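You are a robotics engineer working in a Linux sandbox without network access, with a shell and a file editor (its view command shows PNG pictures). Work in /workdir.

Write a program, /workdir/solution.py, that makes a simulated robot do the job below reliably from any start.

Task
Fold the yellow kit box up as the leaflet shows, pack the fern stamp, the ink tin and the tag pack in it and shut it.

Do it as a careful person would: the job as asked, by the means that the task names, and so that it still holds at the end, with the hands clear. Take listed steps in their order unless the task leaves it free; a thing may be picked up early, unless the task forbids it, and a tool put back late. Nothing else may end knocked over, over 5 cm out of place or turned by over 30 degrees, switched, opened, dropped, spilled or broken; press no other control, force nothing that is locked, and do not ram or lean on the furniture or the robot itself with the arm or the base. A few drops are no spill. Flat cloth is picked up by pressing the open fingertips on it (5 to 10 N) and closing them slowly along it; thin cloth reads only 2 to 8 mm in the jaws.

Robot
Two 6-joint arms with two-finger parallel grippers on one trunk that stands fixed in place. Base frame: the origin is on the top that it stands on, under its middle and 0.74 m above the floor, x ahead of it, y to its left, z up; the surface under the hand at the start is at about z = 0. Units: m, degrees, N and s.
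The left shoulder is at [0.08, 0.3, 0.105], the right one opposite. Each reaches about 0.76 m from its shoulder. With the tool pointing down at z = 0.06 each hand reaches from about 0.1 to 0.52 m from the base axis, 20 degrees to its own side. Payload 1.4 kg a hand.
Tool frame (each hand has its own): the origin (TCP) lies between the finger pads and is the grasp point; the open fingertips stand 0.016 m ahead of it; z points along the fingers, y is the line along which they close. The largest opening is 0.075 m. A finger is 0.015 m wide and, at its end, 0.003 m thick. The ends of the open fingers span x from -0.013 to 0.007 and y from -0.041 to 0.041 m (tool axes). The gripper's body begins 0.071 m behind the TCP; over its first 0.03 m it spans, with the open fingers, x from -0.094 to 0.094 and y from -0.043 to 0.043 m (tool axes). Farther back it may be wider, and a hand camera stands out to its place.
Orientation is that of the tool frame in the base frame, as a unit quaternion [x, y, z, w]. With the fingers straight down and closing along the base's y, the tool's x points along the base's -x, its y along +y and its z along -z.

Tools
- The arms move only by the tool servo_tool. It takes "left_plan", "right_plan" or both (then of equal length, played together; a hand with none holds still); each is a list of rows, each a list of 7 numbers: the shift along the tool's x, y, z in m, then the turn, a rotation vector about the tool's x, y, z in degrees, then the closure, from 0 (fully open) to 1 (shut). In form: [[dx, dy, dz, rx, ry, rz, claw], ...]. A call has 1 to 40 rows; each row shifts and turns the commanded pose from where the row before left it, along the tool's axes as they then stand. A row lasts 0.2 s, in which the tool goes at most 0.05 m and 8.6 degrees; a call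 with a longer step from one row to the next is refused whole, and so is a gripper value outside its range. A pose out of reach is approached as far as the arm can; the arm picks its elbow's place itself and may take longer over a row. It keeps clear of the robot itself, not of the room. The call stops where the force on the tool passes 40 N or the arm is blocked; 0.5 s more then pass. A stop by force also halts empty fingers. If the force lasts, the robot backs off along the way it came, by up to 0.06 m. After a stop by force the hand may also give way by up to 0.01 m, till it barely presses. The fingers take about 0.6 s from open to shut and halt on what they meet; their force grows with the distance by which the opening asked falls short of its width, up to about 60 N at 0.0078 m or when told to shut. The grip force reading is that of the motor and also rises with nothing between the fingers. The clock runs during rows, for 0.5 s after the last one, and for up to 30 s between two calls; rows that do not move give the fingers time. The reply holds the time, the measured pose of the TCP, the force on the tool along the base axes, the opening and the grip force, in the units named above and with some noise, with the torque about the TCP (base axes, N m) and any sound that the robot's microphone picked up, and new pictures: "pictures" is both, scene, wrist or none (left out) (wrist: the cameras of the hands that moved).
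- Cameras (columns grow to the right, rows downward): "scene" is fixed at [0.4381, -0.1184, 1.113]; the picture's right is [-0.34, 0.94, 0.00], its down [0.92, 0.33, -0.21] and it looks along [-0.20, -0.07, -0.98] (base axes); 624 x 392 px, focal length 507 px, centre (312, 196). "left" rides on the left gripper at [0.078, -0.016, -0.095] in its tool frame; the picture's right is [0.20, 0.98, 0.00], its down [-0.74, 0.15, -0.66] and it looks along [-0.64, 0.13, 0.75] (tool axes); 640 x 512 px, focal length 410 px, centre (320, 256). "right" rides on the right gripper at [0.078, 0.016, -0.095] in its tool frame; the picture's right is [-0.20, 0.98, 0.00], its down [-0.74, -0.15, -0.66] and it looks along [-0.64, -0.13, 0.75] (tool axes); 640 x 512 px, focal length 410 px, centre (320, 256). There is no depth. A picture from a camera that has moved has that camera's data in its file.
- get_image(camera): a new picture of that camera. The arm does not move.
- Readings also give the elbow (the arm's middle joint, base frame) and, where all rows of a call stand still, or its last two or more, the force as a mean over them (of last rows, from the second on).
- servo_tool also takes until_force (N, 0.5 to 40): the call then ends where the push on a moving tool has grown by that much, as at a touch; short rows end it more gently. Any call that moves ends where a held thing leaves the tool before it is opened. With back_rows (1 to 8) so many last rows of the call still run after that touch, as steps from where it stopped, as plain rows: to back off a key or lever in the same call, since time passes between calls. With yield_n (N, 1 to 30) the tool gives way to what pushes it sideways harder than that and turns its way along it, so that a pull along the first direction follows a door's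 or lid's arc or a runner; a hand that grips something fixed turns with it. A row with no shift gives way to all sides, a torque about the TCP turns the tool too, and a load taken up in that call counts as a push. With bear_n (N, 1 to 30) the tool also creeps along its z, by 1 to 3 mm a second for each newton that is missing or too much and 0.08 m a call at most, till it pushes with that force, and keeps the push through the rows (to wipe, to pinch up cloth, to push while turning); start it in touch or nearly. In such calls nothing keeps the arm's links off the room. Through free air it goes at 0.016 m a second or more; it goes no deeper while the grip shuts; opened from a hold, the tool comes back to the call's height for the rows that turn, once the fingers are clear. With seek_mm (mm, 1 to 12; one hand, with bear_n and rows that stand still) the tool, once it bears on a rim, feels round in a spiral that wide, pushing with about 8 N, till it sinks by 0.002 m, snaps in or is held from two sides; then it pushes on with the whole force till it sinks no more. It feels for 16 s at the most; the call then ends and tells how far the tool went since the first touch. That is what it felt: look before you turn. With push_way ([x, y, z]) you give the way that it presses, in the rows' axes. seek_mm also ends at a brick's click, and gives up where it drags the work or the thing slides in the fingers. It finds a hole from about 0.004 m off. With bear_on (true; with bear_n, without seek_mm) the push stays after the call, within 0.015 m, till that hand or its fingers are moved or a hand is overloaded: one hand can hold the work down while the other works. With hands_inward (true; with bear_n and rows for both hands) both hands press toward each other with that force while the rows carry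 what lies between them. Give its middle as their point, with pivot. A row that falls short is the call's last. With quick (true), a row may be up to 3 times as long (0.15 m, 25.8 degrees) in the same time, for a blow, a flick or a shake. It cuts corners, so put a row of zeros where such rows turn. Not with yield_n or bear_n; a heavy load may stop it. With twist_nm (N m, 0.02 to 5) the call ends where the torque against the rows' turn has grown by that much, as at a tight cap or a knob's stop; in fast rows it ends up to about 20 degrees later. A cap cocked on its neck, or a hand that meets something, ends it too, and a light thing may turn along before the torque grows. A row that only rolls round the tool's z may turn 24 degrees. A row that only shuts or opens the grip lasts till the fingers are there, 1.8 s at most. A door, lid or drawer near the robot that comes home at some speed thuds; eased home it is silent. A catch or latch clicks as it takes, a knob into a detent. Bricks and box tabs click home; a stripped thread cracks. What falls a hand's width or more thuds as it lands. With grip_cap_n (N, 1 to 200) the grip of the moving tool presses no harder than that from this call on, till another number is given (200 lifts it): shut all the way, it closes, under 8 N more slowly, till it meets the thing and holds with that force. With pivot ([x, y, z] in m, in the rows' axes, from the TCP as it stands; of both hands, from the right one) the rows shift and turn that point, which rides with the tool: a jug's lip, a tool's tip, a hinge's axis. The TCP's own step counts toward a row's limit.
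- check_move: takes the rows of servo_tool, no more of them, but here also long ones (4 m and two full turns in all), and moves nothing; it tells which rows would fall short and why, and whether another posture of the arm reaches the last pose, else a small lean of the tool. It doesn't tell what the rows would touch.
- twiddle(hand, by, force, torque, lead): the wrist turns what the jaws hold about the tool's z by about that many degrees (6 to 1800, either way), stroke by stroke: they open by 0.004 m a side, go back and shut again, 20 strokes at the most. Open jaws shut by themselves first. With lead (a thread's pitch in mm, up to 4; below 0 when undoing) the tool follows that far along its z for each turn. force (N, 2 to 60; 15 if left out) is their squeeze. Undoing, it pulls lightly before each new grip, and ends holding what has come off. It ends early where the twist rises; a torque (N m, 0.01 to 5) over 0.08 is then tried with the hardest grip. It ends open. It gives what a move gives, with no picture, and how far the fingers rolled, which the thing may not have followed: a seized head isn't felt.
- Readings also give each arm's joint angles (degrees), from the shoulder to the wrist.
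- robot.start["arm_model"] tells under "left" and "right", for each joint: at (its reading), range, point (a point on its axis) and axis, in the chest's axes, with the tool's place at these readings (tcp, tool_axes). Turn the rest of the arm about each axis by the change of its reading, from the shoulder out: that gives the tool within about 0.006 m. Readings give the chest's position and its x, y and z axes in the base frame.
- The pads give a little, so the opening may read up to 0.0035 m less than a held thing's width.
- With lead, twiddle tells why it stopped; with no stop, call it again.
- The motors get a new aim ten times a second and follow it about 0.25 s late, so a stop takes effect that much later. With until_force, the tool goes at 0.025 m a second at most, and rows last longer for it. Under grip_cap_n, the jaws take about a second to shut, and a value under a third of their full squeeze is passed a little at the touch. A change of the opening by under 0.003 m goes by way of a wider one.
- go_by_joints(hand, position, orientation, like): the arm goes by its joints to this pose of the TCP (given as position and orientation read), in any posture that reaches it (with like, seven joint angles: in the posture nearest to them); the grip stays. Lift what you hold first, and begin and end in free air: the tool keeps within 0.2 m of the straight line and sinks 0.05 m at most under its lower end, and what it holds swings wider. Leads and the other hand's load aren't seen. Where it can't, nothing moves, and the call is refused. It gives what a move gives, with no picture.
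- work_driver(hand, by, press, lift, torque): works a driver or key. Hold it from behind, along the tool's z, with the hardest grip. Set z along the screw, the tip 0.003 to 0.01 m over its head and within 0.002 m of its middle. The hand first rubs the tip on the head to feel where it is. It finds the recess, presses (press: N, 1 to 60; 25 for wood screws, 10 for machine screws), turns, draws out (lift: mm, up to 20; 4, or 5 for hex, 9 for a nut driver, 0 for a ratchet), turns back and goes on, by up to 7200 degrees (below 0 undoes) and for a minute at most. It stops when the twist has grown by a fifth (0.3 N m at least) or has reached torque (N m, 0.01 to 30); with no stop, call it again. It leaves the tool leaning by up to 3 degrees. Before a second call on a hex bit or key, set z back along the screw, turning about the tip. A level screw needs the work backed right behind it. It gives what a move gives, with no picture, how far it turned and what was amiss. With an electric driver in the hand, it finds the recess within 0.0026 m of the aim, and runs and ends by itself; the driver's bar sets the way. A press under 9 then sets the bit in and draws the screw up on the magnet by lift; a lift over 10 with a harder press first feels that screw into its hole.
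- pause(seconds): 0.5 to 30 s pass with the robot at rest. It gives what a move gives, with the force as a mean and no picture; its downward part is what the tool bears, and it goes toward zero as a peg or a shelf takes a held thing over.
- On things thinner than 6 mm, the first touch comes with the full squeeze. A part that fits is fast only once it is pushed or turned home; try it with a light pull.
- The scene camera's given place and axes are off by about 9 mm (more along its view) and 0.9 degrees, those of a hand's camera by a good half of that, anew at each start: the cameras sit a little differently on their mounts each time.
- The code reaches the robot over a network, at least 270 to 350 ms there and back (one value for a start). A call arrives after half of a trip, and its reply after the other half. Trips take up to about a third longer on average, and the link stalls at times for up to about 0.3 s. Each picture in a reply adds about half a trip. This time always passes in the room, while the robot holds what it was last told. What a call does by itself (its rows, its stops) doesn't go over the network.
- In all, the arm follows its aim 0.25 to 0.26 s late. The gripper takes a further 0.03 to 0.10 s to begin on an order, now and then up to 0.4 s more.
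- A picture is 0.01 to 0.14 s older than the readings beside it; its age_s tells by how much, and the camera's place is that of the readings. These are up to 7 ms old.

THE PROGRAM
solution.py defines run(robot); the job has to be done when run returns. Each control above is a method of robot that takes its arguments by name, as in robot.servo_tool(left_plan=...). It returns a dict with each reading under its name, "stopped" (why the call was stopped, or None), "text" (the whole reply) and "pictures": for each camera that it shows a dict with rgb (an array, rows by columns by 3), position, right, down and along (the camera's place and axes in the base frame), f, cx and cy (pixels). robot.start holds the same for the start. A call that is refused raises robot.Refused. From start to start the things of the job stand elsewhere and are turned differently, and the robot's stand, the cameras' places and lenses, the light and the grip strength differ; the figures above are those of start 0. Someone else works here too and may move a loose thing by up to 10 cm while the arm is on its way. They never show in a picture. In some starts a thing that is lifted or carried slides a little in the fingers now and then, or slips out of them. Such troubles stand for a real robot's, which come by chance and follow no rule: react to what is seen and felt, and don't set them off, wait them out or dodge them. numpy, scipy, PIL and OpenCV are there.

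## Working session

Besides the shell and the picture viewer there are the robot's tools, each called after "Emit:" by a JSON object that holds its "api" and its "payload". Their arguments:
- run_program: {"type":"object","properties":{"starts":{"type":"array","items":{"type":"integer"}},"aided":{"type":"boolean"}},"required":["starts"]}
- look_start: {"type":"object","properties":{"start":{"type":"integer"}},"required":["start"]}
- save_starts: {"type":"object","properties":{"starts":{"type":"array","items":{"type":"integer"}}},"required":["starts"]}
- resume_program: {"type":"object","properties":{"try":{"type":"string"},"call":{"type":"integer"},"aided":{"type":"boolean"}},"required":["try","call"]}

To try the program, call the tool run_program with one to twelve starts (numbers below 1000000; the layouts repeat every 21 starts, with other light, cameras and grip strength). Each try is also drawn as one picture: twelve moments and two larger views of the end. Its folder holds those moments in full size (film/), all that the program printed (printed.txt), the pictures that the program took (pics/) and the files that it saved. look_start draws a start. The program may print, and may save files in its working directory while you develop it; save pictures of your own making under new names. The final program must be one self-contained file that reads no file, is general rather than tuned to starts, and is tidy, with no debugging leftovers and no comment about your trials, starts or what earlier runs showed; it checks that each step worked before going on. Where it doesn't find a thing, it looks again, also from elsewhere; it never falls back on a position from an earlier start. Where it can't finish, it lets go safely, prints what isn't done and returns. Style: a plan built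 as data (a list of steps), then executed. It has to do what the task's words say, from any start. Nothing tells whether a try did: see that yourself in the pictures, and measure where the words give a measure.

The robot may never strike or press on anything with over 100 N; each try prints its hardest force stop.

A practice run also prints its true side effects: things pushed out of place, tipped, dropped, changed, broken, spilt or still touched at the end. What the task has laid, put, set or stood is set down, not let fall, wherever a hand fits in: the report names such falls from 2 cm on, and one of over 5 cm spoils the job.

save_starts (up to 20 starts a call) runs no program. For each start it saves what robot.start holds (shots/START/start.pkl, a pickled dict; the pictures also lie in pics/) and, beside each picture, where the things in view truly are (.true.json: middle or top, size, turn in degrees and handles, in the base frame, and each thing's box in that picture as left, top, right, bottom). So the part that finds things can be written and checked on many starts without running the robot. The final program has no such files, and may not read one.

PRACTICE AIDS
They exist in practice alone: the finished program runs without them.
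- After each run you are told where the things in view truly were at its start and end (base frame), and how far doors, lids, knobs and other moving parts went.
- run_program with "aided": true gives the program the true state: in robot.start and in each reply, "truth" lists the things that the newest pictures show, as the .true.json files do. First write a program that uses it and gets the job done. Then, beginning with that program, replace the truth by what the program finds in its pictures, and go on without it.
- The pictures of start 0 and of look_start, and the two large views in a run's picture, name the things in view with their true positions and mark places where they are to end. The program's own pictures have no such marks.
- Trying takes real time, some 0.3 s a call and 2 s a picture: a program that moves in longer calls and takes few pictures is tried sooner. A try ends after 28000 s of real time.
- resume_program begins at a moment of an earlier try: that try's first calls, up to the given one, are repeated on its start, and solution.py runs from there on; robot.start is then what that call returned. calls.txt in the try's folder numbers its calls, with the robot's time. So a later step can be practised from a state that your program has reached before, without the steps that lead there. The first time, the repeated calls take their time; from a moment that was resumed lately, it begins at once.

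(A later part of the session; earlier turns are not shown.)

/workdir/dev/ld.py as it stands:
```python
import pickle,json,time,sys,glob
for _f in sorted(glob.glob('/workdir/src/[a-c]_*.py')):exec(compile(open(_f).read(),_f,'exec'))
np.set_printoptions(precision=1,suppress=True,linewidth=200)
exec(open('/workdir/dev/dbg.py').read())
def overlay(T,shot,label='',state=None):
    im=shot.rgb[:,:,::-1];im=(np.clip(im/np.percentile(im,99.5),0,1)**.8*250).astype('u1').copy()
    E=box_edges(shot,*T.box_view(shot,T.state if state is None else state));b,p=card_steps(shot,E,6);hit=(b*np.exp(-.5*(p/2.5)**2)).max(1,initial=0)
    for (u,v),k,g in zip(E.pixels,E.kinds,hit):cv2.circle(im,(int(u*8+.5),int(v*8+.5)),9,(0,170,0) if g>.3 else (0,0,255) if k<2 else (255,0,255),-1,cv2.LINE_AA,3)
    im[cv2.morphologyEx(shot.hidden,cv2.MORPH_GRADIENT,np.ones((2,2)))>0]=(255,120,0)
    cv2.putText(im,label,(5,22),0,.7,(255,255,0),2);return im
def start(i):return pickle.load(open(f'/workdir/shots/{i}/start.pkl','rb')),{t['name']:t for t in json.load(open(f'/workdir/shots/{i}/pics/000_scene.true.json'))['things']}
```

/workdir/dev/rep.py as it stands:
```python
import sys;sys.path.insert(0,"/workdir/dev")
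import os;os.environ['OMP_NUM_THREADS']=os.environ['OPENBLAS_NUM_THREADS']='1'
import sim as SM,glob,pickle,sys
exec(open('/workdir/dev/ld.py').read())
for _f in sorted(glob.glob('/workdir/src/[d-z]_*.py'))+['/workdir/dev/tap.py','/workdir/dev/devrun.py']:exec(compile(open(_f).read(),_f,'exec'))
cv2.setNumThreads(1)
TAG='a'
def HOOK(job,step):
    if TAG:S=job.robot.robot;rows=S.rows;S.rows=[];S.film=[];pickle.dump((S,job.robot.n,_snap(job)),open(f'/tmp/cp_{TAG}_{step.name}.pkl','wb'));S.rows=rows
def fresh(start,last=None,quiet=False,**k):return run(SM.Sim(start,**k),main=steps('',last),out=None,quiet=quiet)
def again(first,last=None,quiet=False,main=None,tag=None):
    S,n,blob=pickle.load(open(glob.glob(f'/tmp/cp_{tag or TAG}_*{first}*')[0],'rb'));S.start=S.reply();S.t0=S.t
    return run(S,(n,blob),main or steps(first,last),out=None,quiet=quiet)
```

```bash
cd /workdir; cat src/g_goods.py; cat dev/b.py; cat dev/ed.py; cat s t; cat dev/q.py
```

```text
# ---------------------------------------------------------------- packing

GOODS_TOP = 23              # as they lie on their board
PEEK = vec(15, 0, -85)      # from a grasp to where the hand's camera sees the good well, in tool axes


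class Good(NamedTuple):
    size: tuple         # the longer side first
    colour: str
    place: tuple        # in the box


GOODS = {"fern stamp": Good((44, 44), "wood", (-37, 2)),
         "ink tin": Good((62, 42), "magenta", (34, 29)),
         "tag pack": Good((70, 40), "teal", (33, -25))}


def colour_maps(shot, camera):
    """How much of each place on the table has each colour; the table's wood gives the white balance."""
    colour = np.log(shot.rgb + 8)
    warmth = colour[..., 0] - colour[..., 2]
    table = colour[(shot.hidden == 0) & (warmth > .05) & (warmth < .7) & (shot.light > np.median(shot.light))]
    colour -= np.median(table, 0) if len(table) else 5
    red, green, blue = cv2.split(colour)
    plain, card = np.ptp(colour, axis=2) < .4, shot.yellow > .9
    kinds = {"teal": (green - red > .24) & (blue - red > .3) & (blue - green < .6),
             "magenta": (red - green > .1) & (blue - green > .3),
             "green": (green - red > .17) & (blue - green < .2),
             "wood": plain & (green > -.33) & ~card, "ground": plain & (green < -.33) | card, "any": True}
    return {name: from_above(cv2.GaussianBlur((kind & (shot.hidden == 0)).astype("f4"), (0, 0), 500 / camera.place[2]),
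                             camera, GOODS_TOP) for name, kind in kinds.items()}


def likeness(good, maps):
    """A map of how much each place looks like the good."""
    def share(colour, inner, outer):
        steps = CELL * np.arange(-(outer // CELL), outer // CELL + 1)
        radius = np.hypot(steps, steps[:, None])
        ring = (radius >= inner) & (radius <= outer)
        return overlap(maps[colour], ring / ring.sum())

    if good.colour == "wood":       # the stamp shows against the board or the box, and from near by also by its fern
        score = np.maximum(share("wood", 0, 20) * share("ground", 33, 39) ** 2,
                           np.minimum(1, 7 * share("green", 0, 14)) * np.minimum(1, 2 * share("wood", 0, 7))
                           * (2 * share("wood", 17, 21) - 1 - 10 * share("green", 24, 30)))
    else:
        score = share(good.colour, 0, 21) - 2 * share(good.colour, 48, 57) - 1 + share("wood", 48, 57) \
            + share("ground", 48, 57) - 2 * np.minimum(share("teal", 0, 30), share("magenta", 0, 30))
    return score * (share("any", 0, 33) > .97) * np.outer(GRID_X < TABLE_X + 90, GRID_Y < 50)


def spot(job, shot, good):
    """Where a picture shows a good: x, y and the heading of its longer side."""
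    job.tracker.mark_arms(shot)
    camera = job.tracker.camera(shot)
    score = likeness(good, colour_maps(shot, camera))
    if score.max() < .55:
        return None
    row, column = np.argwhere((score > score.max() - .08) & grown(score == score.max(), 8)).mean(0).round().astype(int)
    picture = np.log(shot.rgb + 8)
    rim = np.array([[[rot_z(90 * k) @ (1, share, 0) * (*good.size, 0) / 2 + rot_z(90 * k) @ (across, 0, 0)
                      for share in np.linspace(-.85, .85, 12)] for across in (-2, 2)] for k in range(4)])
    centres = np.array([(GRID_X[row] + x, GRID_Y[column] + y, GOODS_TOP)
                        for x in range(-16, 17, 2) for y in range(-16, 17, 2)])
    best = (0, None)
    for heading in range(0, 180, 4):
        pixels = camera.project(centres[:, None] + rim.reshape(-1, 3) @ rot_z(heading).T)
        strips = sample(picture, pixels).reshape(-1, 4, 2, 12, 3).mean(3)
        contrast = np.sqrt(np.linalg.norm(strips[:, :, 0] - strips[:, :, 1], axis=2)).sum(1)
        if contrast.max() > best[0]:
            best = contrast.max(), vec(*centres[contrast.argmax(), :2], heading)
    return best[1]


def find_good(job, good):
    """Look for a good from above, and failing that with the hand's camera from place to place."""
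    found = spot(job, job.shoot("scene"), good)
    for x, y, heading in ((330, -200, -100), (330, -400, -110), (260, -540, -130), (260, -330, 125)):
        if found is None:
            job.arms.swing({"right": Aim(vec(x, y, 150), frame(-Z, rot_z(heading)[:, 0]), OPEN)})
            found = spot(job, job.shoot("right"), good)
    if found is None:
        raise Failure("it is not to be seen")
    return found


def grasp_of(arms, good, found, favourite):
    """An aim across the good that keeps the hand clear of its arm's foot, and how far it leans from its camera."""
    headings = found[2] + np.arange(0, 360, 90 if good.size[0] == good.size[1] else 180)
    choices = {(slant, tip, heading): 7 * slant + 20 * abs(tip) + abs(wrap(heading - favourite))
               for slant in range(-8, 33, 8) for tip in range(-10, 11, 5) for heading in headings}
    for slant, tip, heading in sorted(choices, key=choices.get):
        side = rot_z(heading)[:, 0]
        aim = Aim(vec(*found[:2], 9 + abs(tip) / 6), frame(lean(-side, slant), side) @ rot_x(tip), OPEN)
        peek = aim.but(aim.axes @ PEEK)
        camera = aim.tcp + aim.axes @ (98, 16, -105) - arm_base("right")
        if inverse("right", aim.tcp, aim.axes)[1] > 6 and inverse("right", peek.tcp, aim.axes)[1] > -2 \
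                and np.hypot(*camera[:2]) > 106 and arms.fits("right", aim) and arms.fits("right", peek):
            return aim, slant
    raise Failure("it lies where the hand cannot take it")


def swing_wide(arms, goal):
    """Swing the right hand round far enough out for its camera to pass its arm's foot."""
    for aim in (arms.aim["right"], goal):
        out = (aim.point - arm_base("right")) * (1, 1, 0)
        if np.linalg.norm(out) < 240:
            arms.swing({"right": aim.but(250 * unit(out) - out)})
    arms.swing({"right": goal})


def colour_at(job, shot, good, found):
    """How much of a good's place has its colour."""
    job.tracker.mark_arms(shot)
    maps = colour_maps(shot, job.tracker.camera(shot))
    spots = block(*np.outer(good.size, np.linspace(-.42, .42, 9)), [0]) @ rot_z(found[2]).T + (*found[:2], 0)
    own, seen = (sample(maps[colour], cell_of(spots)[None]).sum() for colour in (good.colour, "any"))
    return own / (seen + 1)


def pick_up(job, good):
    """Close in on a good, looking again at each stage; gives the grasp and its slant."""
    arms, hand = job.arms, "right"
    found, heading = None, -100
    for _ in range(6):
        before = find_good(job, good) if found is None else found
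        aim, slant = grasp_of(arms, good, before, heading)
        heading = atan2(aim.axes[1, 0], aim.axes[0, 0])
        swing_wide(arms, aim.but(aim.axes @ PEEK))
        shot = job.shoot(hand)
        found = spot(job, shot, good)
        if found is None or np.linalg.norm((found - before)[:2]) > 15:
            continue
        aim, slant = grasp_of(arms, good, found, heading)
        if aim.axes[:, 0] @ rot_z(heading)[:, 0] < .6:  # the hand has to turn round first
            continue
        aim = aim.but(opening=good.size[1] + 24)
        lift = Z * (58 if reach_in_box(job, good, found) < 110 else 34)
        arms.swing({hand: aim.but(lift)})
        arms.settle([hand], 2)
        if colour_at(job, job.shoot(hand), good, found) > .75 * colour_at(job, shot, good, found):
            arms.move({hand: [aim] + [aim.but(squeeze=True)] * 6}, step=14, grip_cap_n=30)
            arms.move({hand: aim.but(lift, squeeze=True)}, step=14)
            return aim, slant
    raise Failure("it does not lie still")


def set_down(arms, aim):
    """Lower what the right hand holds till it rests, let go of it and rise."""
    held = aim.but(squeeze=True)
    arms.move({"right": [held.but(6 * Z), held.but(Z), held.but(-Z, force=-2 * Z)]}, step=12)
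    arms.move({"right": [aim] * 4 + [aim.but(55 * Z)]}, step=16)


def reach_in_box(job, good, found):
    """How far a good reaches out of the box's floor; below 0 it lies within."""
    corners = block(*np.outer(good.size, (-.5, .5)), [0]) @ rot_z(found[2]).T + (*found[:2], 0)
    return (np.abs((corners - job.point(7 * Y)) @ job.axes)[:, :2] - (82, 68)).max()


def look_into_box(job, name):
    """Note whether a good lies in the box."""
    good = GOODS[name]
    job.arms.swing({"right": job.aim((good.place[0] + 38, 0, 125), -Z, X, OPEN)})
    shot = job.shoot("right")
    job.tracker.expect_pose(5)
    job.learn([shot])
    found = spot(job, shot, good)
    job.stand_back(["right"])
    if found is not None and reach_in_box(job, good, found) < 0:
        job.packed.add(name)


def pack(job, attempt, name):
    arms, hand, good = job.arms, "right", GOODS[name]

    def over(x, y, height):
        pointing = lean(-X, min(slant, 16 if good.place[0] > 0 else -6))
        return job.aim((x, y, height), pointing, X, good.size[1] + 9, squeeze=True)

    def check_hold():
        if abs(arms.opening(hand) - good.size[1]) > 6:
            raise Failure("it is not in the hand")

    arms.swing({"left": parked("left")})
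    if attempt:
        look_into_box(job, name)
    if name in job.packed:
        return
    grasp, slant = pick_up(job, good)
    lifted = arms.aim[hand]
    try:
        check_hold()
        swing_wide(arms, over(150, 15, 45))
        check_hold()
        job.glance("scene")
    except Failure:
        if arms.opening(hand) > 5:
            swing_wide(arms, lifted)
            set_down(arms, grasp)
        raise
    arms.move({hand: [over(145, 10, 64), over(*good.place, 64), over(*good.place, 52)]}, step=18)
    check_hold()
    arms.settle([hand], 2)
    set_down(arms, over(*good.place, 6).but(squeeze=False))
    arms.move({hand: over(*good.place, 100).but(squeeze=False)})
    look_into_box(job, name)
# b.py [-r RUN CALL] [first [last]] | [-x exp.py]
import sys,pickle,glob
a=sys.argv[1:];src=''.join(open(f).read() for f in sorted(glob.glob('/workdir/src/*.py')))
if a[:1]!=['final']:
    src+=''.join(open('/workdir/dev/'+f).read() for f in('tap.py','devrun.py'))
    if a[:1]==['-r']:
        e=[e for e in pickle.load(open(sorted(glob.glob(f'/workdir/runs/{a[1]}*'))[0]+'/log.pkl','rb')) if e['n']==int(a[2])][0];src+=f"RESUME=({e['n']},{e['keep']!r})\n";a=a[3:]
    src+=open('/workdir/dev/'+a[1]).read() if a[:1]==['-x'] else f"MAIN=steps(*{a!r})\n"
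open('/workdir/solution.py','w').write(src);compile(src,'s','exec')
# helpers for editing the sources
import re,glob
def _f(key):return glob.glob(f'/workdir/src/{key}_*.py')[0]
def rep(key,old,new):
    s=open(_f(key)).read();assert s.count(old)==1,(s.count(old),old);open(_f(key),'w').write(s.replace(old,new))
def fn(key,name,new):
    "replace a top-level def"
    s=open(_f(key)).read();m=re.search(rf'^def {name}\(.*?(?=^\S|\Z)',s[s.index(f'\ndef {name}(')+1:].replace(f'def {name}(',f'def {name}(',1),re.S|re.M);old=m.group(0)
    tail=old[len(old.rstrip('\n')):];open(_f(key),'w').write(s.replace(old,new.strip('\n')+tail if new.strip() else ''))
#!/bin/bash
# summary of a run: failures and the last step
cd /workdir; for d in runs/$1*; do echo "$d: $(grep '^== ' $d/out.txt | tail -2 | cut -c4-50 | tr '\n' ' ')"; grep -v -E '^(#|   @|== )' $d/out.txt | cut -c1-150 | uniq -c | head -${2:-8}; done
#!/bin/bash
# t RUN from_pattern [to_pattern]: part of out.txt, short
cd /workdir; sed -n "/== .*$2/,/== .*${3:-end t}/p" runs/$1/out.txt | sed -E 's/(stamp|tin|pack|board|t-shirt|IW|WT|[LR][FB]E|[LR]S)=[^ ]* //g; s/ t[0-9]+ / /; s/ +$//' | cut -c1-170
exec(open('/workdir/dev/rep.py').read().replace('import sim as SM,','import '))
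f=lambda v,n=0:','.join(f'{a:.{n}f}' for a in np.round(v,n)+0)
for d in sorted(glob.glob('/workdir/runs/'+sys.argv[1]+'*')):
    L=pickle.load(open(d+'/log.pkl','rb'));E=[e for e in L if e['tag'] in sys.argv[2].split(',')][:int(sys.argv[3])];o=d[-2:]
    for e in E[int(sys.argv[4]):]:
        j=_restore(e['keep'],None);T=e['T'];b=T['box'];o+=f" |{f((np.r_[b[:2],0]-j.point(ZERO))@j.axes)[:-2]},{wrap(b[3]-j.tracker.pose[2]):.0f} "+'/'.join(f"{T[k]:.0f}" for k in sys.argv[5:])
    print(o)
```

```bash
cd /workdir; ./s 092; ./t 092_start33 "crease the left wing" "crease the right wing" | head -90
```

```text
runs/092_start21: @565 shut the lid [30m] @581 end t=1250.9 
runs/092_start22: @698 shut the lid [38m] @715 end t=1505.2 
      1 tug 1 parted False
      1 roll the front wall over: stopped in row 2 (right hand): the force on the tool passed its limit at 40 N (the readings are from after the stop); the co
      1 roll the front wall over: the inner wall does not come upright
      1 crease the left wing: the edge slips off the fingers
runs/092_start23: @719 shut the lid [33m] @735 end t=1499.3 
      1 pack the fern stamp: it is not in the hand
      1 pack the fern stamp: it is not to be seen
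      1 pack the fern stamp: it is not in the hand
runs/092_start24: @638 shut the lid [29m] @656 end t=1342.5 
      1 pack the ink tin: it is not in the hand
runs/092_start25: @624 shut the lid [33m] @642 end t=1371.6 
      1 crease the left wing: the edge slips off the fingers
runs/092_start27: @650 shut the lid [32m] @667 end t=1398.5 
runs/092_start28: @574 tuck the wings in [28m] @664 end t=1479.1 
      2 tuck the wings in: the box is not where it was
      1 NOT DONE tuck the wings in
runs/092_start33: @741 shut the lid [47m] @757 end t=1629.4 
      1 tug 1 parted False
      1 tug 0 parted False
      2 crease the left wing: the edge slips off the fingers
runs/092_start35: @660 shut the lid [33m] @677 end t=1461.4 
runs/092_start40: @606 shut the lid [31m] @625 end t=1366.9 
== @385 crease the left wing [27m]
   @388 see1 0.68 -6.3,-0.4,-0.3 LF~109(86)
   @393 see1 0.55 -9.0,0.4,-0.3 LF~107(86)
#395 rub_up lF-2,9,-1 w0  LLW=5
#396 lift_edge lF3,-1,1 w0  LLW=0
#397 rub_up lF1,9,-2 w0  LLW=13
#398 lift_edge
#399 lift_edge lF0,0,-1 w0  LLW=0
   @400 see1 0.57 -7.4,2.0,-0.2 LF~105(86) LLW~-2
   @409 see1 0.56 -6.7,1.4,-0.1 LF~103(86) LLW~-2(0)
   @417 see1 0.94 -8.2,1.8,-0.1 LLW~-2
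#420 rub_up lF-1,9,-1 w0  LLW=8
#421 lift_edge lF2,-2,0 w0  LLW=1
#422 rub_up lF3,7,-3 w0  LLW=16
#424 lift_edge lF1,-1,1 w0  LLW=2
   @425 see1 0.94 -8.3,2.3,-0.3 LLW~2
#428 rub_up lF-2,9,-1 w0  LLW=10
#429 lift_edge lF1,1,0 w0  LLW=4
#430 rub_up lF4,6,-1 w0  LLW=17
#432 lift_edge lF0,-1,1 w0  LLW=5
   @433 see1 0.94 -7.6,2.6,-0.5 LLW~4
#439 rub_up lF2,6,-2 w0  LLW=20
#441 lift_edge lF-2,0,0 w0  LLW=6
   @442 see1 0.94 -8.5,3.2,-0.3 LLW~6
#447 rub_up lF4,4,-1 w0  LLW=18
#449 lift_edge lF3,-2,2 w0  LLW=8
crease the left wing: the edge slips off the fingers
   @460 see3 0.90 -5.4,0.5,-0.3 LLW~7
   @463 see1 0.94 -6.3,-0.9,-0.5
   @468 see1 0.94 -9.6,0.4,-0.6
#471 rub_up lF2,7,-2 w0  LLW=21
#473 lift_edge lF-1,0,-1 w0  LLW=9
   @474 see1 0.93 -7.9,2.6,-0.4 LLW~8
   @481 see1 0.94 -7.5,2.4,-0.3 LLW~8
#485 rub_up lF3,6,0 w0  LLW=21
#487 lift_edge lF0,-1,-1 w0  LLW=9
   @488 see1 0.94 -8.0,2.5,-0.4 LLW~9
#493 rub_up lF1,-1,0 w0  LLW=7
   @496 see1 0.93 -7.5,2.6,-0.4 LLW~7
#499 rub_up lF3,6,-1 w0  LLW=26
#501 lift_edge lF3,-2,1 w0  LLW=10
   @502 see1 0.93 -7.7,2.1,-0.4 LLW~10
#505 rub_up lF3,5,-1 w0  LLW=27
#507 lift_edge lF0,0,0 w0  LLW=13
   @508 see1 0.93 -7.9,2.4,-0.4 LLW~12
#512 rub_up lF4,5,-1 w0  LLW=35
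#514 lift_edge lF2,-1,0 w0  LLW=16
crease the left wing: the edge slips off the fingers
   @525 see3 0.90 -5.6,1.0,-0.3
   @528 see1 0.94 -6.4,-0.2,-0.5
   @535 see1 0.94 -9.2,0.5,-0.5
#540 rub_up lF4,5,2 w0  LLW=48
#542 lift_edge lF-1,1,0 w0  LLW=25
   @543 see1 0.95 -7.3,1.4,-0.2 LLW~24
#546 fold lF1,3,-1 w0  LLW=43
#547 fold lF1,3,0 w0  LLW=54
#548 fold lF0,7,1 w0  LLW=88
#550 fold lF0,0,0 w0  LLW=50
   @557 see3 0.90 -5.7,1.0,-0.4 LLW~48(50)
== @557 crease the right wing [35m]
```

```bash
cd /workdir; cat dev/lg.py | head -20; python3 dev/lg.py 092_start33 392 399 LLW box 2>&1 | cut -c1-220; python3 dev/lg.py 092_start33 497 514 LLW 2>&1 | cut -c1-200
```

```text
# lg.py RUN a b [keys]: per call readings, in the estimated box frame
exec(open('/workdir/dev/rep.py').read().replace('import sim as SM,','import '))
d=(glob.glob('/workdir/runs/'+sys.argv[1]) or sorted(glob.glob(f'/workdir/runs/{sys.argv[1].replace("last","")}*')))[-1]
L=pickle.load(open(d+'/log.pkl','rb'));f=lambda v,n=0:','.join(f'{a:.{n}f}' for a in np.round(v,n)+0)
for e in L:
    if int(sys.argv[2])<=e['n']<=int(sys.argv[3]) and 'left_position' in e['r']:
        j=_restore(e['keep'],None);A=j.arms;A.reply=e['r'];o=f"#{e['n']} {e['tag']}";B=j.axes;O=j.point(ZERO)
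        for h in HANDS:
            if f' {h[0]}F' in e['line']:o+=f" |{h[0]} aim {f((A.aim[h].point-O)@B)} act {f((A.actual(h)-O)@B,1)} z {f((forward(h,A.true_joints(h))[1][:,2]@B*57.3)[:2])} F {f(A.force(h)@B)} w{A.opening(h):.1f} g{e['r'][h+'_grip_force']:.0f}"
        print(o,f(e['T']['box'][[0,1,3]]) if 'box' in e['T'] else '',*[f'{k}={e["T"].get(k,0):.0f}' for k in sys.argv[4:]])
Traceback (most recent call last):
  File "/workdir/dev/lg.py", line 10, in <module>
    print(o,f(e['T']['box'][[0,1,3]]) if 'box' in e['T'] else '',*[f'{k}={e["T"].get(k,0):.0f}' for k in sys.argv[4:]])
                                                                         ^^^^^^^^^^^^^^^^^^^^^
TypeError: unsupported format string passed to numpy.ndarray.__format__
#497 lift_edge |l aim -132,196,10 act -131.4,194.4,16.1 z 0,1 F -1,-2,0 w0.0 g46 201,-86,-93 LLW=7
#498 settle |l aim -132,196,10 act -132.0,195.3,10.9 z 0,0 F -1,-1,-1 w0.0 g46 201,-86,-93 LLW=7
#499 rub_up |l aim -112,196,28 act -114.5,199.2,14.5 z -7,4 F -6,2,-1 w0.0 g45 201,-86,-93 LLW=26
#500 lift_edge 201,-86,-93 LLW=26
#501 lift_edge |l aim -132,196,70 act -131.4,199.1,71.2 z 1,1 F 2,3,1 w0.0 g45 201,-86,-93 LLW=10
#503 lift_edge |l aim -132,196,10 act -131.7,199.2,13.0 z 0,0 F 0,-1,0 w0.0 g46 201,-86,-93 LLW=10
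#504 settle |l aim -132,196,10 act -131.8,195.0,8.0 z 0,0 F 1,2,-1 w0.0 g45 201,-86,-93 LLW=10
#505 rub_up |l aim -113,196,27 act -115.0,197.0,12.9 z -7,4 F -5,3,-1 w0.0 g45 201,-86,-93 LLW=27
#506 lift_edge 201,-86,-93 LLW=28
#507 lift_edge |l aim -132,196,70 act -130.5,195.2,67.4 z 0,0 F -1,0,0 w0.0 g45 201,-86,-93 LLW=13
#509 lift_edge |l aim -132,196,10 act -132.0,193.3,6.5 z 0,-1 F 2,1,0 w0.0 g46 201,-86,-93 LLW=13
#510 settle |l aim -132,196,10 act -132.5,193.3,6.3 z 0,0 F -1,-2,0 w0.0 g46 201,-86,-93 LLW=13
#511 settle |l aim -132,196,10 act -131.0,197.4,11.8 z 0,0 F 0,0,0 w0.0 g46 201,-86,-93 LLW=13
#512 rub_up |l aim -113,196,26 act -111.4,201.2,21.0 z -6,6 F -6,3,-1 w0.0 g46 201,-86,-93 LLW=35
#513 lift_edge 201,-86,-93 LLW=35
#514 lift_edge |l aim -132,196,70 act -130.4,199.7,76.4 z 1,2 F 1,2,0 w0.0 g45 201,-86,-93 LLW=16
```

```bash
cd /workdir; for d in runs/092*; do echo "$d L: $(sed -n '/== .*crease the left wing/,/== .*crease the right wing/p' $d/out.txt | grep rub_up | grep -o 'LLW=[-0-9]*' | cut -c5- | tr '\n' ' ')  R: $(sed -n '/== .*crease the right wing/,/== .*make room before/p' $d/out.txt | grep rub_up | grep -o 'RLW=[-0-9]*' | cut -c5- | tr '\n' ' ')"; done
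```

```text
runs/092_start21 L: 4 17 9 19 34 36   R: 7 38 
runs/092_start22 L: 5 13 20 21 23 26 29 34 44   R: 6 31 47 
runs/092_start23 L: 9 7 21 14 33 42   R: 7 7 17 47 
runs/092_start24 L: 6 17 11 24 34 47   R: 6 34 50 
runs/092_start25 L: 4 13 4 13 9 18 11 20 23 25 10 30 33 40   R: 10 6 31 51 
runs/092_start27 L: 6 20 20 38   R: 8 6 32 52 
runs/092_start28 L: 8 24 33 46   R: 4 24 33 56 
runs/092_start33 L: 5 13 8 16 10 17 20 18 21 21 7 26 27 35 48   R: 6 27 44 
runs/092_start35 L: 2 19 12 25 47   R: 4 33 51 
runs/092_start40 L: 6 21 29 31 56   R: 4 30 43 
```

```bash
cd /workdir; sed -n "/== .*fold the front wall up/,/== .*draw the lid/p" runs/092_start22/out.txt | sed -E 's/(stamp|tin|pack|board|t-shirt)=[^ ]* //g; s/ t[0-9]+ / /; s/ +$//' | cut -c1-150 | head -48; echo; sed -n "/== .*roll the front/,/== .*draw the lid/p" runs/092_start21/out.txt | sed -E 's/(stamp|tin|pack|board|t-shirt)=[^ ]* //g; s/ t[0-9]+ / /; s/ +$//' | cut -c1-150 | head -14
```

```text
== @265 fold the front wall up [18m]
   @267 see1 0.93 12.1,-1.0,0.2
   @271 see1 0.87 12.4,0.7,0.0
#274 raise_front_wall rF-6,1,1 w0  FW=90 LFE=97 RFE=97 WT=57
#276 raise_front_wall rF0,-1,-1 w0  FW=50 LFE=90 RFE=90
   @283 see3 0.88 14.1,-1.7,0.3 FW~50 IW~60
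== @283 roll the front wall over [19m]
   @285 see1 0.93 12.7,-0.4,0.3
   @289 see1 0.74 13.2,1.2,0.1
#294 roll_over rF-5,-8,24 w38  FW=92 IW=10 LFE=104 LS=84 RFE=104 RS=84 WT=68
#295 roll_over rF-3,-7,23 w31  IW=16 LS=89 RS=89 WT=82
#296 roll_over rF0,0,4 w6  FW=80 IW=6 LFE=91 LS=92 RFE=91 RS=92 WT=88  stopped in row 2 (right hand): the force on the tool passed its limit at 40 N (
roll the front wall over: stopped in row 2 (right hand): the force on the tool passed its limit at 40 N (the readings are from after the stop); the co
#297 let_go rF-1,0,3 w0  FW=76
#299 let_go rF0,1,-1 w0  box=311,-63,2,-89,0 FW=52 WT=60
   @307 see3 0.65 14.6,-4.9,0.0 LS~82(92) RS~82(92)
   @309 see1 0.70 11.9,-1.1,-0.3 LS~82(92) RS~82(92)
   @316 see1 0.72 14.6,-3.8,-0.2 LS~82(92) RS~82(92)
#320 roll_over rF-3,-8,26 w38  FW=90 WT=73
#321 roll_over rF-1,-6,22 w30  IW=9 WT=90
#322 roll_over rF-1,-6,23 w0  FW=86 WT=96
roll the front wall over: the inner wall does not come upright
#323 let_go rF0,-1,5 w0  WT=94
#325 let_go rF0,1,0 w0  FW=52 IW=6 WT=60
   @333 see3 0.56 15.6,-4.7,0.1 IW~87(66) LS~82(92) RS~82(92)
   @335 see1 0.55 12.4,-0.9,-0.0 IW~87(66) LS~82(92) RS~83(92)
   @341 see1 0.52 16.0,-1.7,-0.7 IW~87(66) LS~82(92) RS~83(92)
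#345 roll_over rF2,0,2 w38  FW=88 IW=44 WT=98
#346 roll_over rF-1,-1,3 w33  FW=90 IW=52
#347 roll_over rF-3,0,3 w9  box=313,-63,2,-89,0 IW=112 WT=68
#348 roll_over lF0,0,0 w0  box=316,-63,2,-90,0
#349 stand_back lF1,0,1 w0  WT=67
#351 roll_over rF-3,-1,7 w14  box=330,-63,4,-90,2 BW=2 IW=101 WT=80   heard: click, click
#352 roll_over rF0,-1,-1 w31  box=317,-65,2,-91,0 BW=0 IW=99
   @354 see1 0.94 15.8,-2.3,-0.1
#359 seat_tabs rF-1,1,25 w39  IW=89 WT=90
   @366 see3 0.92 15.4,-2.8,0.1 FW~89 IW~178 LS~92 RS~91
== @366 draw the lid onto the table [23m]

== @252 roll the front wall over [15m]
#263 roll_over rF0,-1,4 w38  FW=88 IW=39 LFE=90 LS=90 RS=92 WT=98
#264 roll_over rF-2,0,2 w28  FW=90 IW=57
#265 roll_over rF-2,-1,3 w9  box=329,-61,2,-89,0 IW=112 WT=68
#266 roll_over lF1,-1,0 w0  box=331,-60,2,-89,0
#269 roll_over rF-2,0,6 w14  box=344,-59,2,-89,1 IW=101 WT=80   heard: click, click
#270 roll_over rF0,0,0 w31  box=332,-61,2,-90,0
   @272 see1 0.79 -1.3,-3.9,-1.1 LFE~82(90)
#277 seat_tabs rF1,2,25 w39  BW=0 IW=88 WT=93
   @284 see3 0.88 -1.9,-3.2,-0.9 FW~89 IW~180 LS~90 LFE~82(90) RS~91
== @284 draw the lid onto the table [16m]
```

```bash
cd /workdir; sed -n "/== .*pack the fern/,/== .*pack the ink/p" runs/092_start23/out.txt | sed -E 's/(t-shirt)=[^ ]* //g; s/ t[0-9]+ / /; s/ +$//' | cut -c1-150 | head -48; echo; sed -n "/== .*pack the ink/,/== .*pack the tag/p" runs/092_start24/out.txt | sed -E 's/(t-shirt)=[^ ]* //g; s/ t[0-9]+ / /; s/ +$//' | cut -c1-150 | head -14
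```

```text
== @511 pack the fern stamp [26m]
#525 pick_up rF0,0,2 w44  stamp=324,-439,15,86,0
#526 pick_up rF0,0,-1 w44  stamp=322,-438,49,86,0
#527 swing_wide rF1,0,0 w14  stamp=360,-256,9,90,0  stopped in row 8 (right hand): the held thing left the tool; the commanded pose is now the measure
pack the fern stamp: it is not in the hand
   @539 see3 0.92 -1.1,-5.7,-0.9
   @542 see1 0.64 -3.1,-5.1,-0.9
pack the fern stamp: it is not to be seen
   @563 see3 0.92 -0.4,-5.2,-0.8
   @566 see1 0.66 -2.4,-5.0,-0.9
#590 pick_up rF0,-1,0 w43  stamp=358,-256,43,90,0
#591 swing_wide rF1,1,1 w43  stamp=330,-179,43,93,0
   @592 see1 0.87 -0.7,-6.4,-0.5
#593 pack rF2,1,0 w11  stamp=327,-182,9,97,0  stopped in row 7 (right hand): the held thing left the tool; the commanded pose is now the measured one
pack the fern stamp: it is not in the hand
   @605 see3 0.92 -0.1,-5.8,-0.9
   @608 see1 0.65 -2.2,-4.8,-0.9
#623 pick_up rF0,1,-1 w43  stamp=327,-182,67,97,0
#624 swing_wide rF-1,0,-1 w43  stamp=330,-182,46,92,0
   @625 see1 0.88 -0.6,-6.5,-0.5
#626 pack rF1,0,0 w43  stamp=306,1,50,92,1
#627 settle rF0,-2,-1 w43  stamp=306,-1,47,92,1
#628 settle rF-1,0,0 w43  stamp=311,0,51,92,1
#629 set_down rF0,-2,3 w43  stamp=315,2,12,92,1
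   @633 see1 0.67 -0.7,-6.3,-1.1
== @634 pack the ink tin [29m]

== @530 pack the ink tin [25m]
#543 pick_up rF-1,0,2 w41  tin=247,-434,15,92,0
#544 pick_up rF0,0,0 w41  tin=247,-434,47,92,0
#545 swing_wide rF-1,-1,-1 w41  tin=318,-197,43,92,4
   @546 see1 0.90 11.9,1.0,-0.1
#547 pack rF1,1,0 w8  tin=316,-194,9,91,0  stopped in row 8 (right hand): the held thing left the tool; the commanded pose is now the measured one
pack the ink tin: it is not in the hand
   @559 see3 0.89 12.5,-0.1,-0.0
   @562 see1 0.77 8.1,1.5,-0.0
#575 pick_up rF0,0,3 w41  tin=314,-193,9,92,0
#576 pick_up rF-1,0,-1 w41  tin=315,-193,63,92,0
#577 swing_wide rF1,1,0 w41  tin=315,-185,44,92,0
   @578 see1 0.87 11.5,-0.0,-0.0
#579 pack rF0,0,0 w41  tin=327,-71,51,92,0
```

```bash
cd /workdir; python3 dev/lg.py 092_start22 290 296 FW WT IW 2>&1 | cut -c1-200; python3 dev/lg.py 092_start22 318 322 FW WT IW 2>&1 | cut -c1-200;  python3 dev/lg.py 092_start22 343 347 FW WT IW 2>&1 | cut -c1-200; python3 dev/lg.py 092_start22 357 359 FW  2>&1 | cut -c1-200; python3 dev/lg.py 092_start21 261 265 FW WT IW 2>&1 | cut -c1-200; for s in 21 23 24 25 27 28 33 35 40; do n=$(grep seat_tabs runs/092_start$s/out.txt | head -1 | sed -E 's/#([0-9]+).*/\1/'); python3 dev/lg.py 092_start$s $n $n | cut -c1-120; done
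```

```text
#290 roll_over |r aim 9,-115,76 act 9.6,-116.3,79.6 z -22,20 F 0,0,0 w51.9 g0 309,-63,-90 FW=50 WT=57 IW=1
#291 settle |r aim 9,-115,76 act 11.6,-114.7,74.4 z -21,20 F 1,0,0 w51.9 g0 309,-63,-90 FW=50 WT=57 IW=1
#292 settle |r aim 9,-115,76 act 11.3,-115.3,72.1 z -21,20 F -1,0,0 w51.9 g0 309,-63,-90 FW=50 WT=57 IW=1
#293 settle |r aim 9,-115,76 act 8.7,-115.8,74.9 z -21,20 F -1,0,0 w51.9 g0 309,-63,-90 FW=50 WT=57 IW=1
#294 roll_over |r aim 9,-52,23 act 6.6,-41.7,57.4 z -22,13 F 8,-5,24 w38.3 g2 309,-63,-90 FW=92 WT=68 IW=10
#295 roll_over |r aim 9,-82,15 act 3.7,-75.8,48.4 z -24,-2 F 7,-3,23 w30.7 g2 309,-62,-90 FW=91 WT=82 IW=16
#296 roll_over |r aim 9,-82,14 act -1.9,-78.3,56.5 z -26,-4 F 1,0,4 w5.8 g0 310,-63,-90 FW=80 WT=88 IW=6
#318 settle |r aim 9,-115,76 act 13.0,-114.0,70.3 z -21,20 F 0,0,-1 w51.9 g0 311,-63,-89 FW=52 WT=60 IW=6
#319 settle |r aim 9,-115,76 act 9.7,-115.1,75.9 z -21,20 F 0,-1,0 w51.9 g0 311,-63,-89 FW=52 WT=60 IW=6
#320 roll_over |r aim 9,-52,23 act 7.5,-41.9,57.2 z -22,12 F 8,-3,26 w38.0 g0 311,-63,-90 FW=90 WT=73 IW=8
#321 roll_over |r aim 9,-82,15 act 6.0,-76.6,49.6 z -23,-3 F 6,-1,22 w29.9 g1 311,-63,-90 FW=90 WT=90 IW=9
#322 roll_over |r aim 9,-82,14 act 1.0,-75.8,52.1 z -24,-2 F 6,-1,23 w0.0 g44 312,-63,-90 FW=86 WT=96 IW=7
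#343 settle |r aim 9,-115,76 act 11.5,-114.5,71.9 z -21,20 F 0,1,0 w52.2 g0 312,-63,-89 FW=52 WT=60 IW=6
#344 settle |r aim 9,-115,76 act 9.1,-115.4,75.6 z -21,20 F 1,-1,0 w52.2 g0 312,-63,-89 FW=52 WT=60 IW=6
#345 roll_over |r aim 9,-52,23 act 5.7,-48.2,24.7 z -21,9 F 0,2,2 w38.3 g2 312,-63,-89 FW=88 WT=98 IW=44
#346 roll_over |r aim 9,-82,15 act 5.2,-78.3,19.1 z -22,-4 F 1,-1,3 w33.3 g3 312,-63,-89 FW=90 WT=98 IW=52
#347 roll_over |r aim 9,-82,14 act 5.4,-79.0,20.3 z -21,-4 F 0,-3,3 w9.0 g57 313,-63,-89 FW=90 WT=68 IW=112
#357 settle |r aim 0,-72,60 act 0.5,-72.6,57.7 z -10,0 F 0,1,0 w39.7 g0 317,-65,-91 FW=90
#358 settle |r aim 0,-72,60 act 0.5,-72.7,57.9 z -10,0 F 0,0,-1 w39.7 g0 317,-65,-91 FW=90
#359 seat_tabs |r aim 0,-72,50 act 3.1,-71.2,52.6 z -9,0 F -1,-1,25 w39.1 g0 317,-65,-91 FW=90
#261 settle |r aim 9,-115,76 act 9.9,-115.7,73.9 z -21,20 F 0,0,0 w52.0 g0 327,-60,-89 FW=51 WT=55 IW=1
#262 settle |r aim 9,-115,76 act 10.0,-114.9,74.2 z -21,20 F 1,0,-1 w52.0 g0 327,-60,-89 FW=51 WT=55 IW=1
#263 roll_over |r aim 9,-52,23 act 6.2,-49.5,26.9 z -22,10 F 1,0,4 w38.0 g1 327,-60,-89 FW=88 WT=98 IW=39
#264 roll_over |r aim 9,-82,15 act 7.0,-81.1,17.3 z -22,-4 F 0,-2,2 w28.0 g4 327,-60,-89 FW=90 WT=98 IW=57
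#265 roll_over |r aim 9,-82,14 act 8.0,-79.0,18.0 z -22,-3 F 1,-2,3 w8.8 g60 329,-61,-89 FW=90 WT=68 IW=112
#277 seat_tabs |r aim 0,-72,50 act 2.3,-72.9,50.5 z -9,0 F -2,1,25 w39.2 g0 332,-61,-90
#288 seat_tabs |r aim 0,-72,50 act 2.6,-72.7,51.0 z -9,1 F -2,0,24 w39.9 g0 322,-59,-91
#284 seat_tabs |r aim 0,-72,50 act 4.4,-73.5,51.9 z -9,0 F -1,0,24 w39.6 g0 316,-70,-90
#269 seat_tabs |r aim 0,-72,50 act 2.1,-71.1,51.2 z -9,0 F -1,1,24 w39.8 g0 319,-68,-91
#301 seat_tabs |r aim 0,-72,50 act 0.5,-68.4,50.7 z -9,1 F -2,0,24 w39.6 g0 322,-67,-91
#270 seat_tabs |r aim 0,-72,50 act 30.7,-73.4,9.3 z -1,0 F 0,1,0 w40.0 g0 320,-68,-91
#326 seat_tabs |r aim 0,-72,50 act 3.0,-73.7,50.6 z -9,0 F -1,0,25 w39.1 g0 329,-68,-90
#258 seat_tabs |r aim 0,-72,60 act 2.4,-78.6,56.3 z -9,-2 F 0,2,3 w40.0 g0 319,-69,-91
#262 seat_tabs |r aim 0,-72,50 act 1.4,-70.5,50.4 z -9,0 F -2,0,24 w39.6 g0 327,-64,-90
```

```bash
cd /workdir; cat dev/rep.py; cat dev/devrun.py; cat dev/tap.py | head -70; cat dev/e19.py; ls runs/092_start23/pics | tail -42 | tr '\n' ' '
```

```text
import sys;sys.path.insert(0,"/workdir/dev")
import os;os.environ['OMP_NUM_THREADS']=os.environ['OPENBLAS_NUM_THREADS']='1'
import sim as SM,glob,pickle,sys
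exec(open('/workdir/dev/ld.py').read())
for _f in sorted(glob.glob('/workdir/src/[d-z]_*.py'))+['/workdir/dev/tap.py','/workdir/dev/devrun.py']:exec(compile(open(_f).read(),_f,'exec'))
cv2.setNumThreads(1)
TAG='a'
def HOOK(job,step):
    if TAG:S=job.robot.robot;rows=S.rows;S.rows=[];S.film=[];pickle.dump((S,job.robot.n,_snap(job)),open(f'/tmp/cp_{TAG}_{step.name}.pkl','wb'));S.rows=rows
def fresh(start,last=None,quiet=False,**k):return run(SM.Sim(start,**k),main=steps('',last),out=None,quiet=quiet)
def again(first,last=None,quiet=False,main=None,tag=None):
    S,n,blob=pickle.load(open(glob.glob(f'/tmp/cp_{tag or TAG}_*{first}*')[0],'rb'));S.start=S.reply();S.t0=S.t
    return run(S,(n,blob),main or steps(first,last),out=None,quiet=quiet)

import traceback,zlib
def _short(n):return {'flap':'LF','left wing':'LLW','right wing':'RLW'}.get(n) or ''.join(w[0] for w in n.split()).upper()
def _snap(job):
    cp=lambda o,*skip:{k:v for k,v in o.__dict__.items() if k not in skip}
    a=cp(job.arms,'robot','reply','heard');a['aim']={h:tuple(v) for h,v in a['aim'].items()};t=cp(job.tracker)
    for k in('mounts','given_mounts'):t[k]={h:tuple(v) for h,v in t[k].items()}
    return zlib.compress(pickle.dumps((cp(job,'robot','arms','tracker'),a,t,job.robot.T)))
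def _restore(blob,robot):
    j,a,t,T=pickle.loads(zlib.decompress(blob));job=Job.__new__(Job);job.__dict__.update({'packed':set(),'snag':None,**j});job.robot=robot
    job.arms=Arms.__new__(Arms);job.arms.__dict__.update(a,robot=robot,heard='',aim={h:Aim(*v) for h,v in a['aim'].items()})
    job.tracker=Tracker.__new__(Tracker);job.tracker.__dict__.update(t,**{k:{h:Camera(*v) for h,v in t[k].items()} for k in('mounts','given_mounts')})
    if robot:robot.T={**T,**robot.T};robot.shown={k:np.atleast_1d(v) for k,v in robot.T.items()};job.arms.reply=robot.start if 'left_position' in robot.start else robot.pause(seconds=.5)
    return job
_final_run=run;_learn=Job.learn;_update=Tracker.update;_carry=carry_out
def run(robot,resume=None,main=None,out='out.txt',quiet=False):
    resume=resume or globals().get('RESUME');main=main or globals().get('MAIN');so=sys.stdout
    if out:sys.stdout=open(out,'w')
    tap=Tap(robot,resume[0] if resume else 0);tap.quiet=quiet;job=_restore(resume[1],tap) if resume else Job(tap);tap.keep=lambda:_snap(job);fits=[]
    def update(s,shots,doubts=(),reach=50):
        f0=s.folds;sd=dict(zip(FOLDS,np.diag(s.cov)[s.ANGLES]**.5));fits.append(dict(n=tap.n,k=len(shots),keep=_snap(job),doubts=doubts,reach=reach))
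        sh=_update(s,shots,doubts,reach);T=dict(tap.T);o=''
        if 'IW' in T and 'WT' in T:T['IW']=T['IW']+T['WT']
        e=wrap(s.pose-T['box'][[0,1,3]]) if 'box' in T else s.pose
        for n,v in s.folds.items():
            t=T.get(_short(n))
            if sd[n]>3 or (t is not None and abs(t-v)>4):o+=f" {_short(n)}~{v:.0f}"+(f"({t:.0f})" if t is not None and abs(t-v)>2 else '')
        if o or sh<.7 or ('box' in T and np.abs(e).max()>3) or ('box' not in T and len(shots)>2):print(f"   @{tap.n} see{len(shots)} {sh:.2f} {e[0]:.1f},{e[1]:.1f},{e[2]:.1f}{o}")
        return sh
    Tracker.update=update
    def learn(s,*a,**k):r=_learn(s,*a,**k);tap.fresh=_snap(job);return r
    Job.learn=learn
    def carry(job,step):
        if tap.log:tap.log[-1]['keep']=_snap(job)
        if 'HOOK' in globals():HOOK(job,step)
        print(f'== @{tap.n} {step.name} [{(time.time()-_T0)/60:.0f}m]');return _carry(job,step._replace(tries=min(step.tries,globals().get('TRIES',5))))
    globals()['carry_out']=carry
    try:(main or steps())(job)
    except Exception:print(traceback.format_exc()[-700:])
    finally:
        if tap.log:tap.log[-1]['keep']=_snap(job)
        print(f'== @{tap.n} end t={job.arms.reply["t"]}')
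        if out:pickle.dump(tap.log,open('log.pkl','wb'));pickle.dump(fits,open('fits.pkl','wb'));sys.stdout.close();sys.stdout=so
    return job
def steps(first='',last=None):
    def main(job):
        a=[first in s.name for s in PLAN].index(True)
        for s in PLAN[a:]:
            if not carry_out(job,s):print('NOT DONE',s.name);return False
            if last and last in s.name:break
        return True
    return main
def P(job,label,hand,*keys):
    T=job.robot.T;b=T['box'];B=rot_z(b[3]);O=vec(b[0],b[1],0);A=job.arms;f=lambda v,d=1:','.join(f'{a:.{d}f}' for a in v)
    print(f"#{job.robot.n} t{A.reply['t']:.0f} {label} act {f((A.actual(hand)-O)@B)} lag {f((A.aim[hand].point-A.actual(hand))@B,0)} z {f((forward(hand,A.true_joints(hand))[1][:,2]@B*57.3)[:2],0)} F {f(A.force(hand)@B,0)} w{A.opening(hand):.1f} g{A.reply[hand+'_grip_force']:.0f} box {f(b[[0,1,3]],0)}",*[f'{k}={T.get(k,0):.1f}' for k in keys])
def stepwise(job,*K,hands=('right',),skip=('hold_down','settle','rub_up','lift_edge')):
    A=job.arms
    def move(s,paths,step=25,**o):
        h=list(paths)[0]
        if len(paths)>1 or h not in hands or inspect.stack(0)[1].function in skip:return _move(s,paths,step,**o)
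        p=paths[h];p=[p] if isinstance(p,Aim) else p;q=job.robot.quiet;job.robot.quiet=True;i=0
        while i<len(p):
            n=1
            while i+n<len(p) and p[i+n] is p[i]:n+=1
            try:_move(s,{h:p[i:i+n]},step,**o)
            finally:P(job,'',h,*K);print(*[l+'\n' for l in s.reply['text'].split('\n') if any(w in l.lower() for w in('sound','click','heard'))],end='')
            i+=n
        job.robot.quiet=q
    Arms.move=move
_move=Arms.move
def stepwise2(job,*K,pics=()):
    def move(s,paths,step=25,**o):
        if len(paths)<2 or inspect.stack(0)[1].function=='settle':return _move(s,paths,step,**o)
        job.robot.quiet=True;f=lambda v:','.join(f'{a:.0f}' for a in v)
        L=paths['left'];same=lambda i:i+1<len(L) and np.allclose(L[i].point,L[i+1].point) and np.allclose(L[i].force,L[i+1].force);i0=0
        for i in range(len(L)):
            if same(i):continue
            _move(s,{h:p[i0:i+1] for h,p in paths.items()},step,**o);i0=i+1
            for c in pics:job.shoot(c)
            T=job.robot.T;b=T['box'];B=rot_z(b[3]);O=vec(b[0],b[1],0)+job.gauge;o_=''
            for h in HANDS:
                a=(s.actual(h)-O)@B;l=(a-on_lid(T['BW'],T['L'],0,0))@rot_x(T['BW']+T['L']);o_+=f" |{f(a)} r,d {f(l[1:])} lag {f((s.aim[h].point-s.actual(h))@B)}"
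            print(f"#{job.robot.n}{o_} box {f(b[[0,1,3]])}",*[f'{k}={T.get(k,0):.0f}' for k in K])
        job.robot.quiet=False
    job.gauge=vec(*(job.tracker.pose[:2]-job.robot.T['box'][:2]),0);Arms.move=move
import sys,pickle,inspect,time
_T0=time.time()
class Tap:
    "logs every call"
    def __init__(s,robot,n=0):
        s.robot=robot;s.start=robot.start;s.Refused=robot.Refused;s.n=n;s.log=[];s.T={};s.shown={};s.quiet=False;s.lastc={};s.keep=s.fresh=None;s.truth(s.start)
    def truth(s,r):
        o=''
        for t in sorted(r.get('truth',[]),key=lambda t:t['name']):
            n=t['name']
            if 'now' in t and 'yellow' in n:k=''.join(w[0] for w in n.split()[3:]).upper();v=np.array([t['now']]);s.T[k]=t['now']
            elif n in('yellow kit box','fern stamp','ink tin','tag pack','goods board','yellow t-shirt'):k=n.split()[-1];v=s.T[k]=np.array([*np.array(t['centre'])*1000,t.get('yaw',0),t.get('tilt',0)])
            else:continue
            if k not in s.shown:s.shown[k]=v if len(v)>1 else v*0
            if np.abs(s.shown[k]-v).max()>(1.4 if len(v)>1 or abs(v[0])>3 or k[-1]=='E' else .6):o+=f" {k}={','.join(f'{a:.0f}' for a in v.round()+0)}";s.shown[k]=v
        return o
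    def __getattr__(s,name):
        if name.startswith('__') or name=='robot':raise AttributeError(name)
        def call(**k):
            if time.time()-_T0>60*globals().get('LIMIT',65):raise RuntimeError('real time limit')
            st=[f for f in inspect.stack(0)[1:] if f.function not in('_call','_play','move','swing','wait','<module>','<listcomp>','shoot','<dictcomp>')];tag=st[0].function
            if s.log and s.keep and s.log[-1]['tag']!='x' and s.fresh:s.log[-1]['keep']=s.fresh
            s.fresh=None;r=getattr(s.robot,name)(**k);s.n+=1;o=f"#{s.n} {tag} t{r.get('t',0):.0f}"
            for h in('left','right'):
                if h+'_plan' in k and name!='check_move':o+=f" {h[0]}F{','.join(f'{a:.0f}' for a in np.round(r[h+'_contact_force'])+0)} w{r[h+'_width']*1000:.0f}"
            tr=s.truth(r);c={a:round(v) for a,v in r.get('contacts',{}).items() if any(p in a for p in('root','body','motor','rod','cam','wrist','fore','upper','mast','mount','shirt')) and a!='shirt-table'}
            c,s.lastc={a:v for a,v in c.items() if v>s.lastc.get(a,0)*1.5+1},c
            snd=[l for l in r.get('text','').split('\n') if any(w in l.lower() for w in('sound','click','thud','heard'))]
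            if not s.quiet and (tr or c or snd or r.get('stopped')):print(o,tr,c or '',r.get('stopped') or '',*snd)
            s.log.append(dict(n=s.n,tag=tag,r=r,T=dict(s.T),line=o,keep=s.keep and s.keep()));return r
        return call
LIMIT=80
_tug=tug
def tug(job,on):
    r=_tug(job,on);print('tug',on,'parted',r);return r
673_scene.json 673_scene.png 681_right.json 681_right.png 684_scene.json 684_scene.png 690_right.json 690_right.png 697_right.json 697_right.png 702_scene.json 702_scene.png 711_right.json 711_right.png 714_scene.json 714_scene.png 722_right.json 722_right.png 727_right.json 727_right.png 732_scene.json 732_scene.png 741_right.json 741_right.png 745_left.json 745_left.png 750_right.json 750_right.png 766_scene.json 766_scene.png 767_left.json 767_left.png 768_right.json 768_right.png 770_right.json 770_right.png 782_scene.json 782_scene.png 783_left.json 783_left.png 784_right.json 784_right.png 
```

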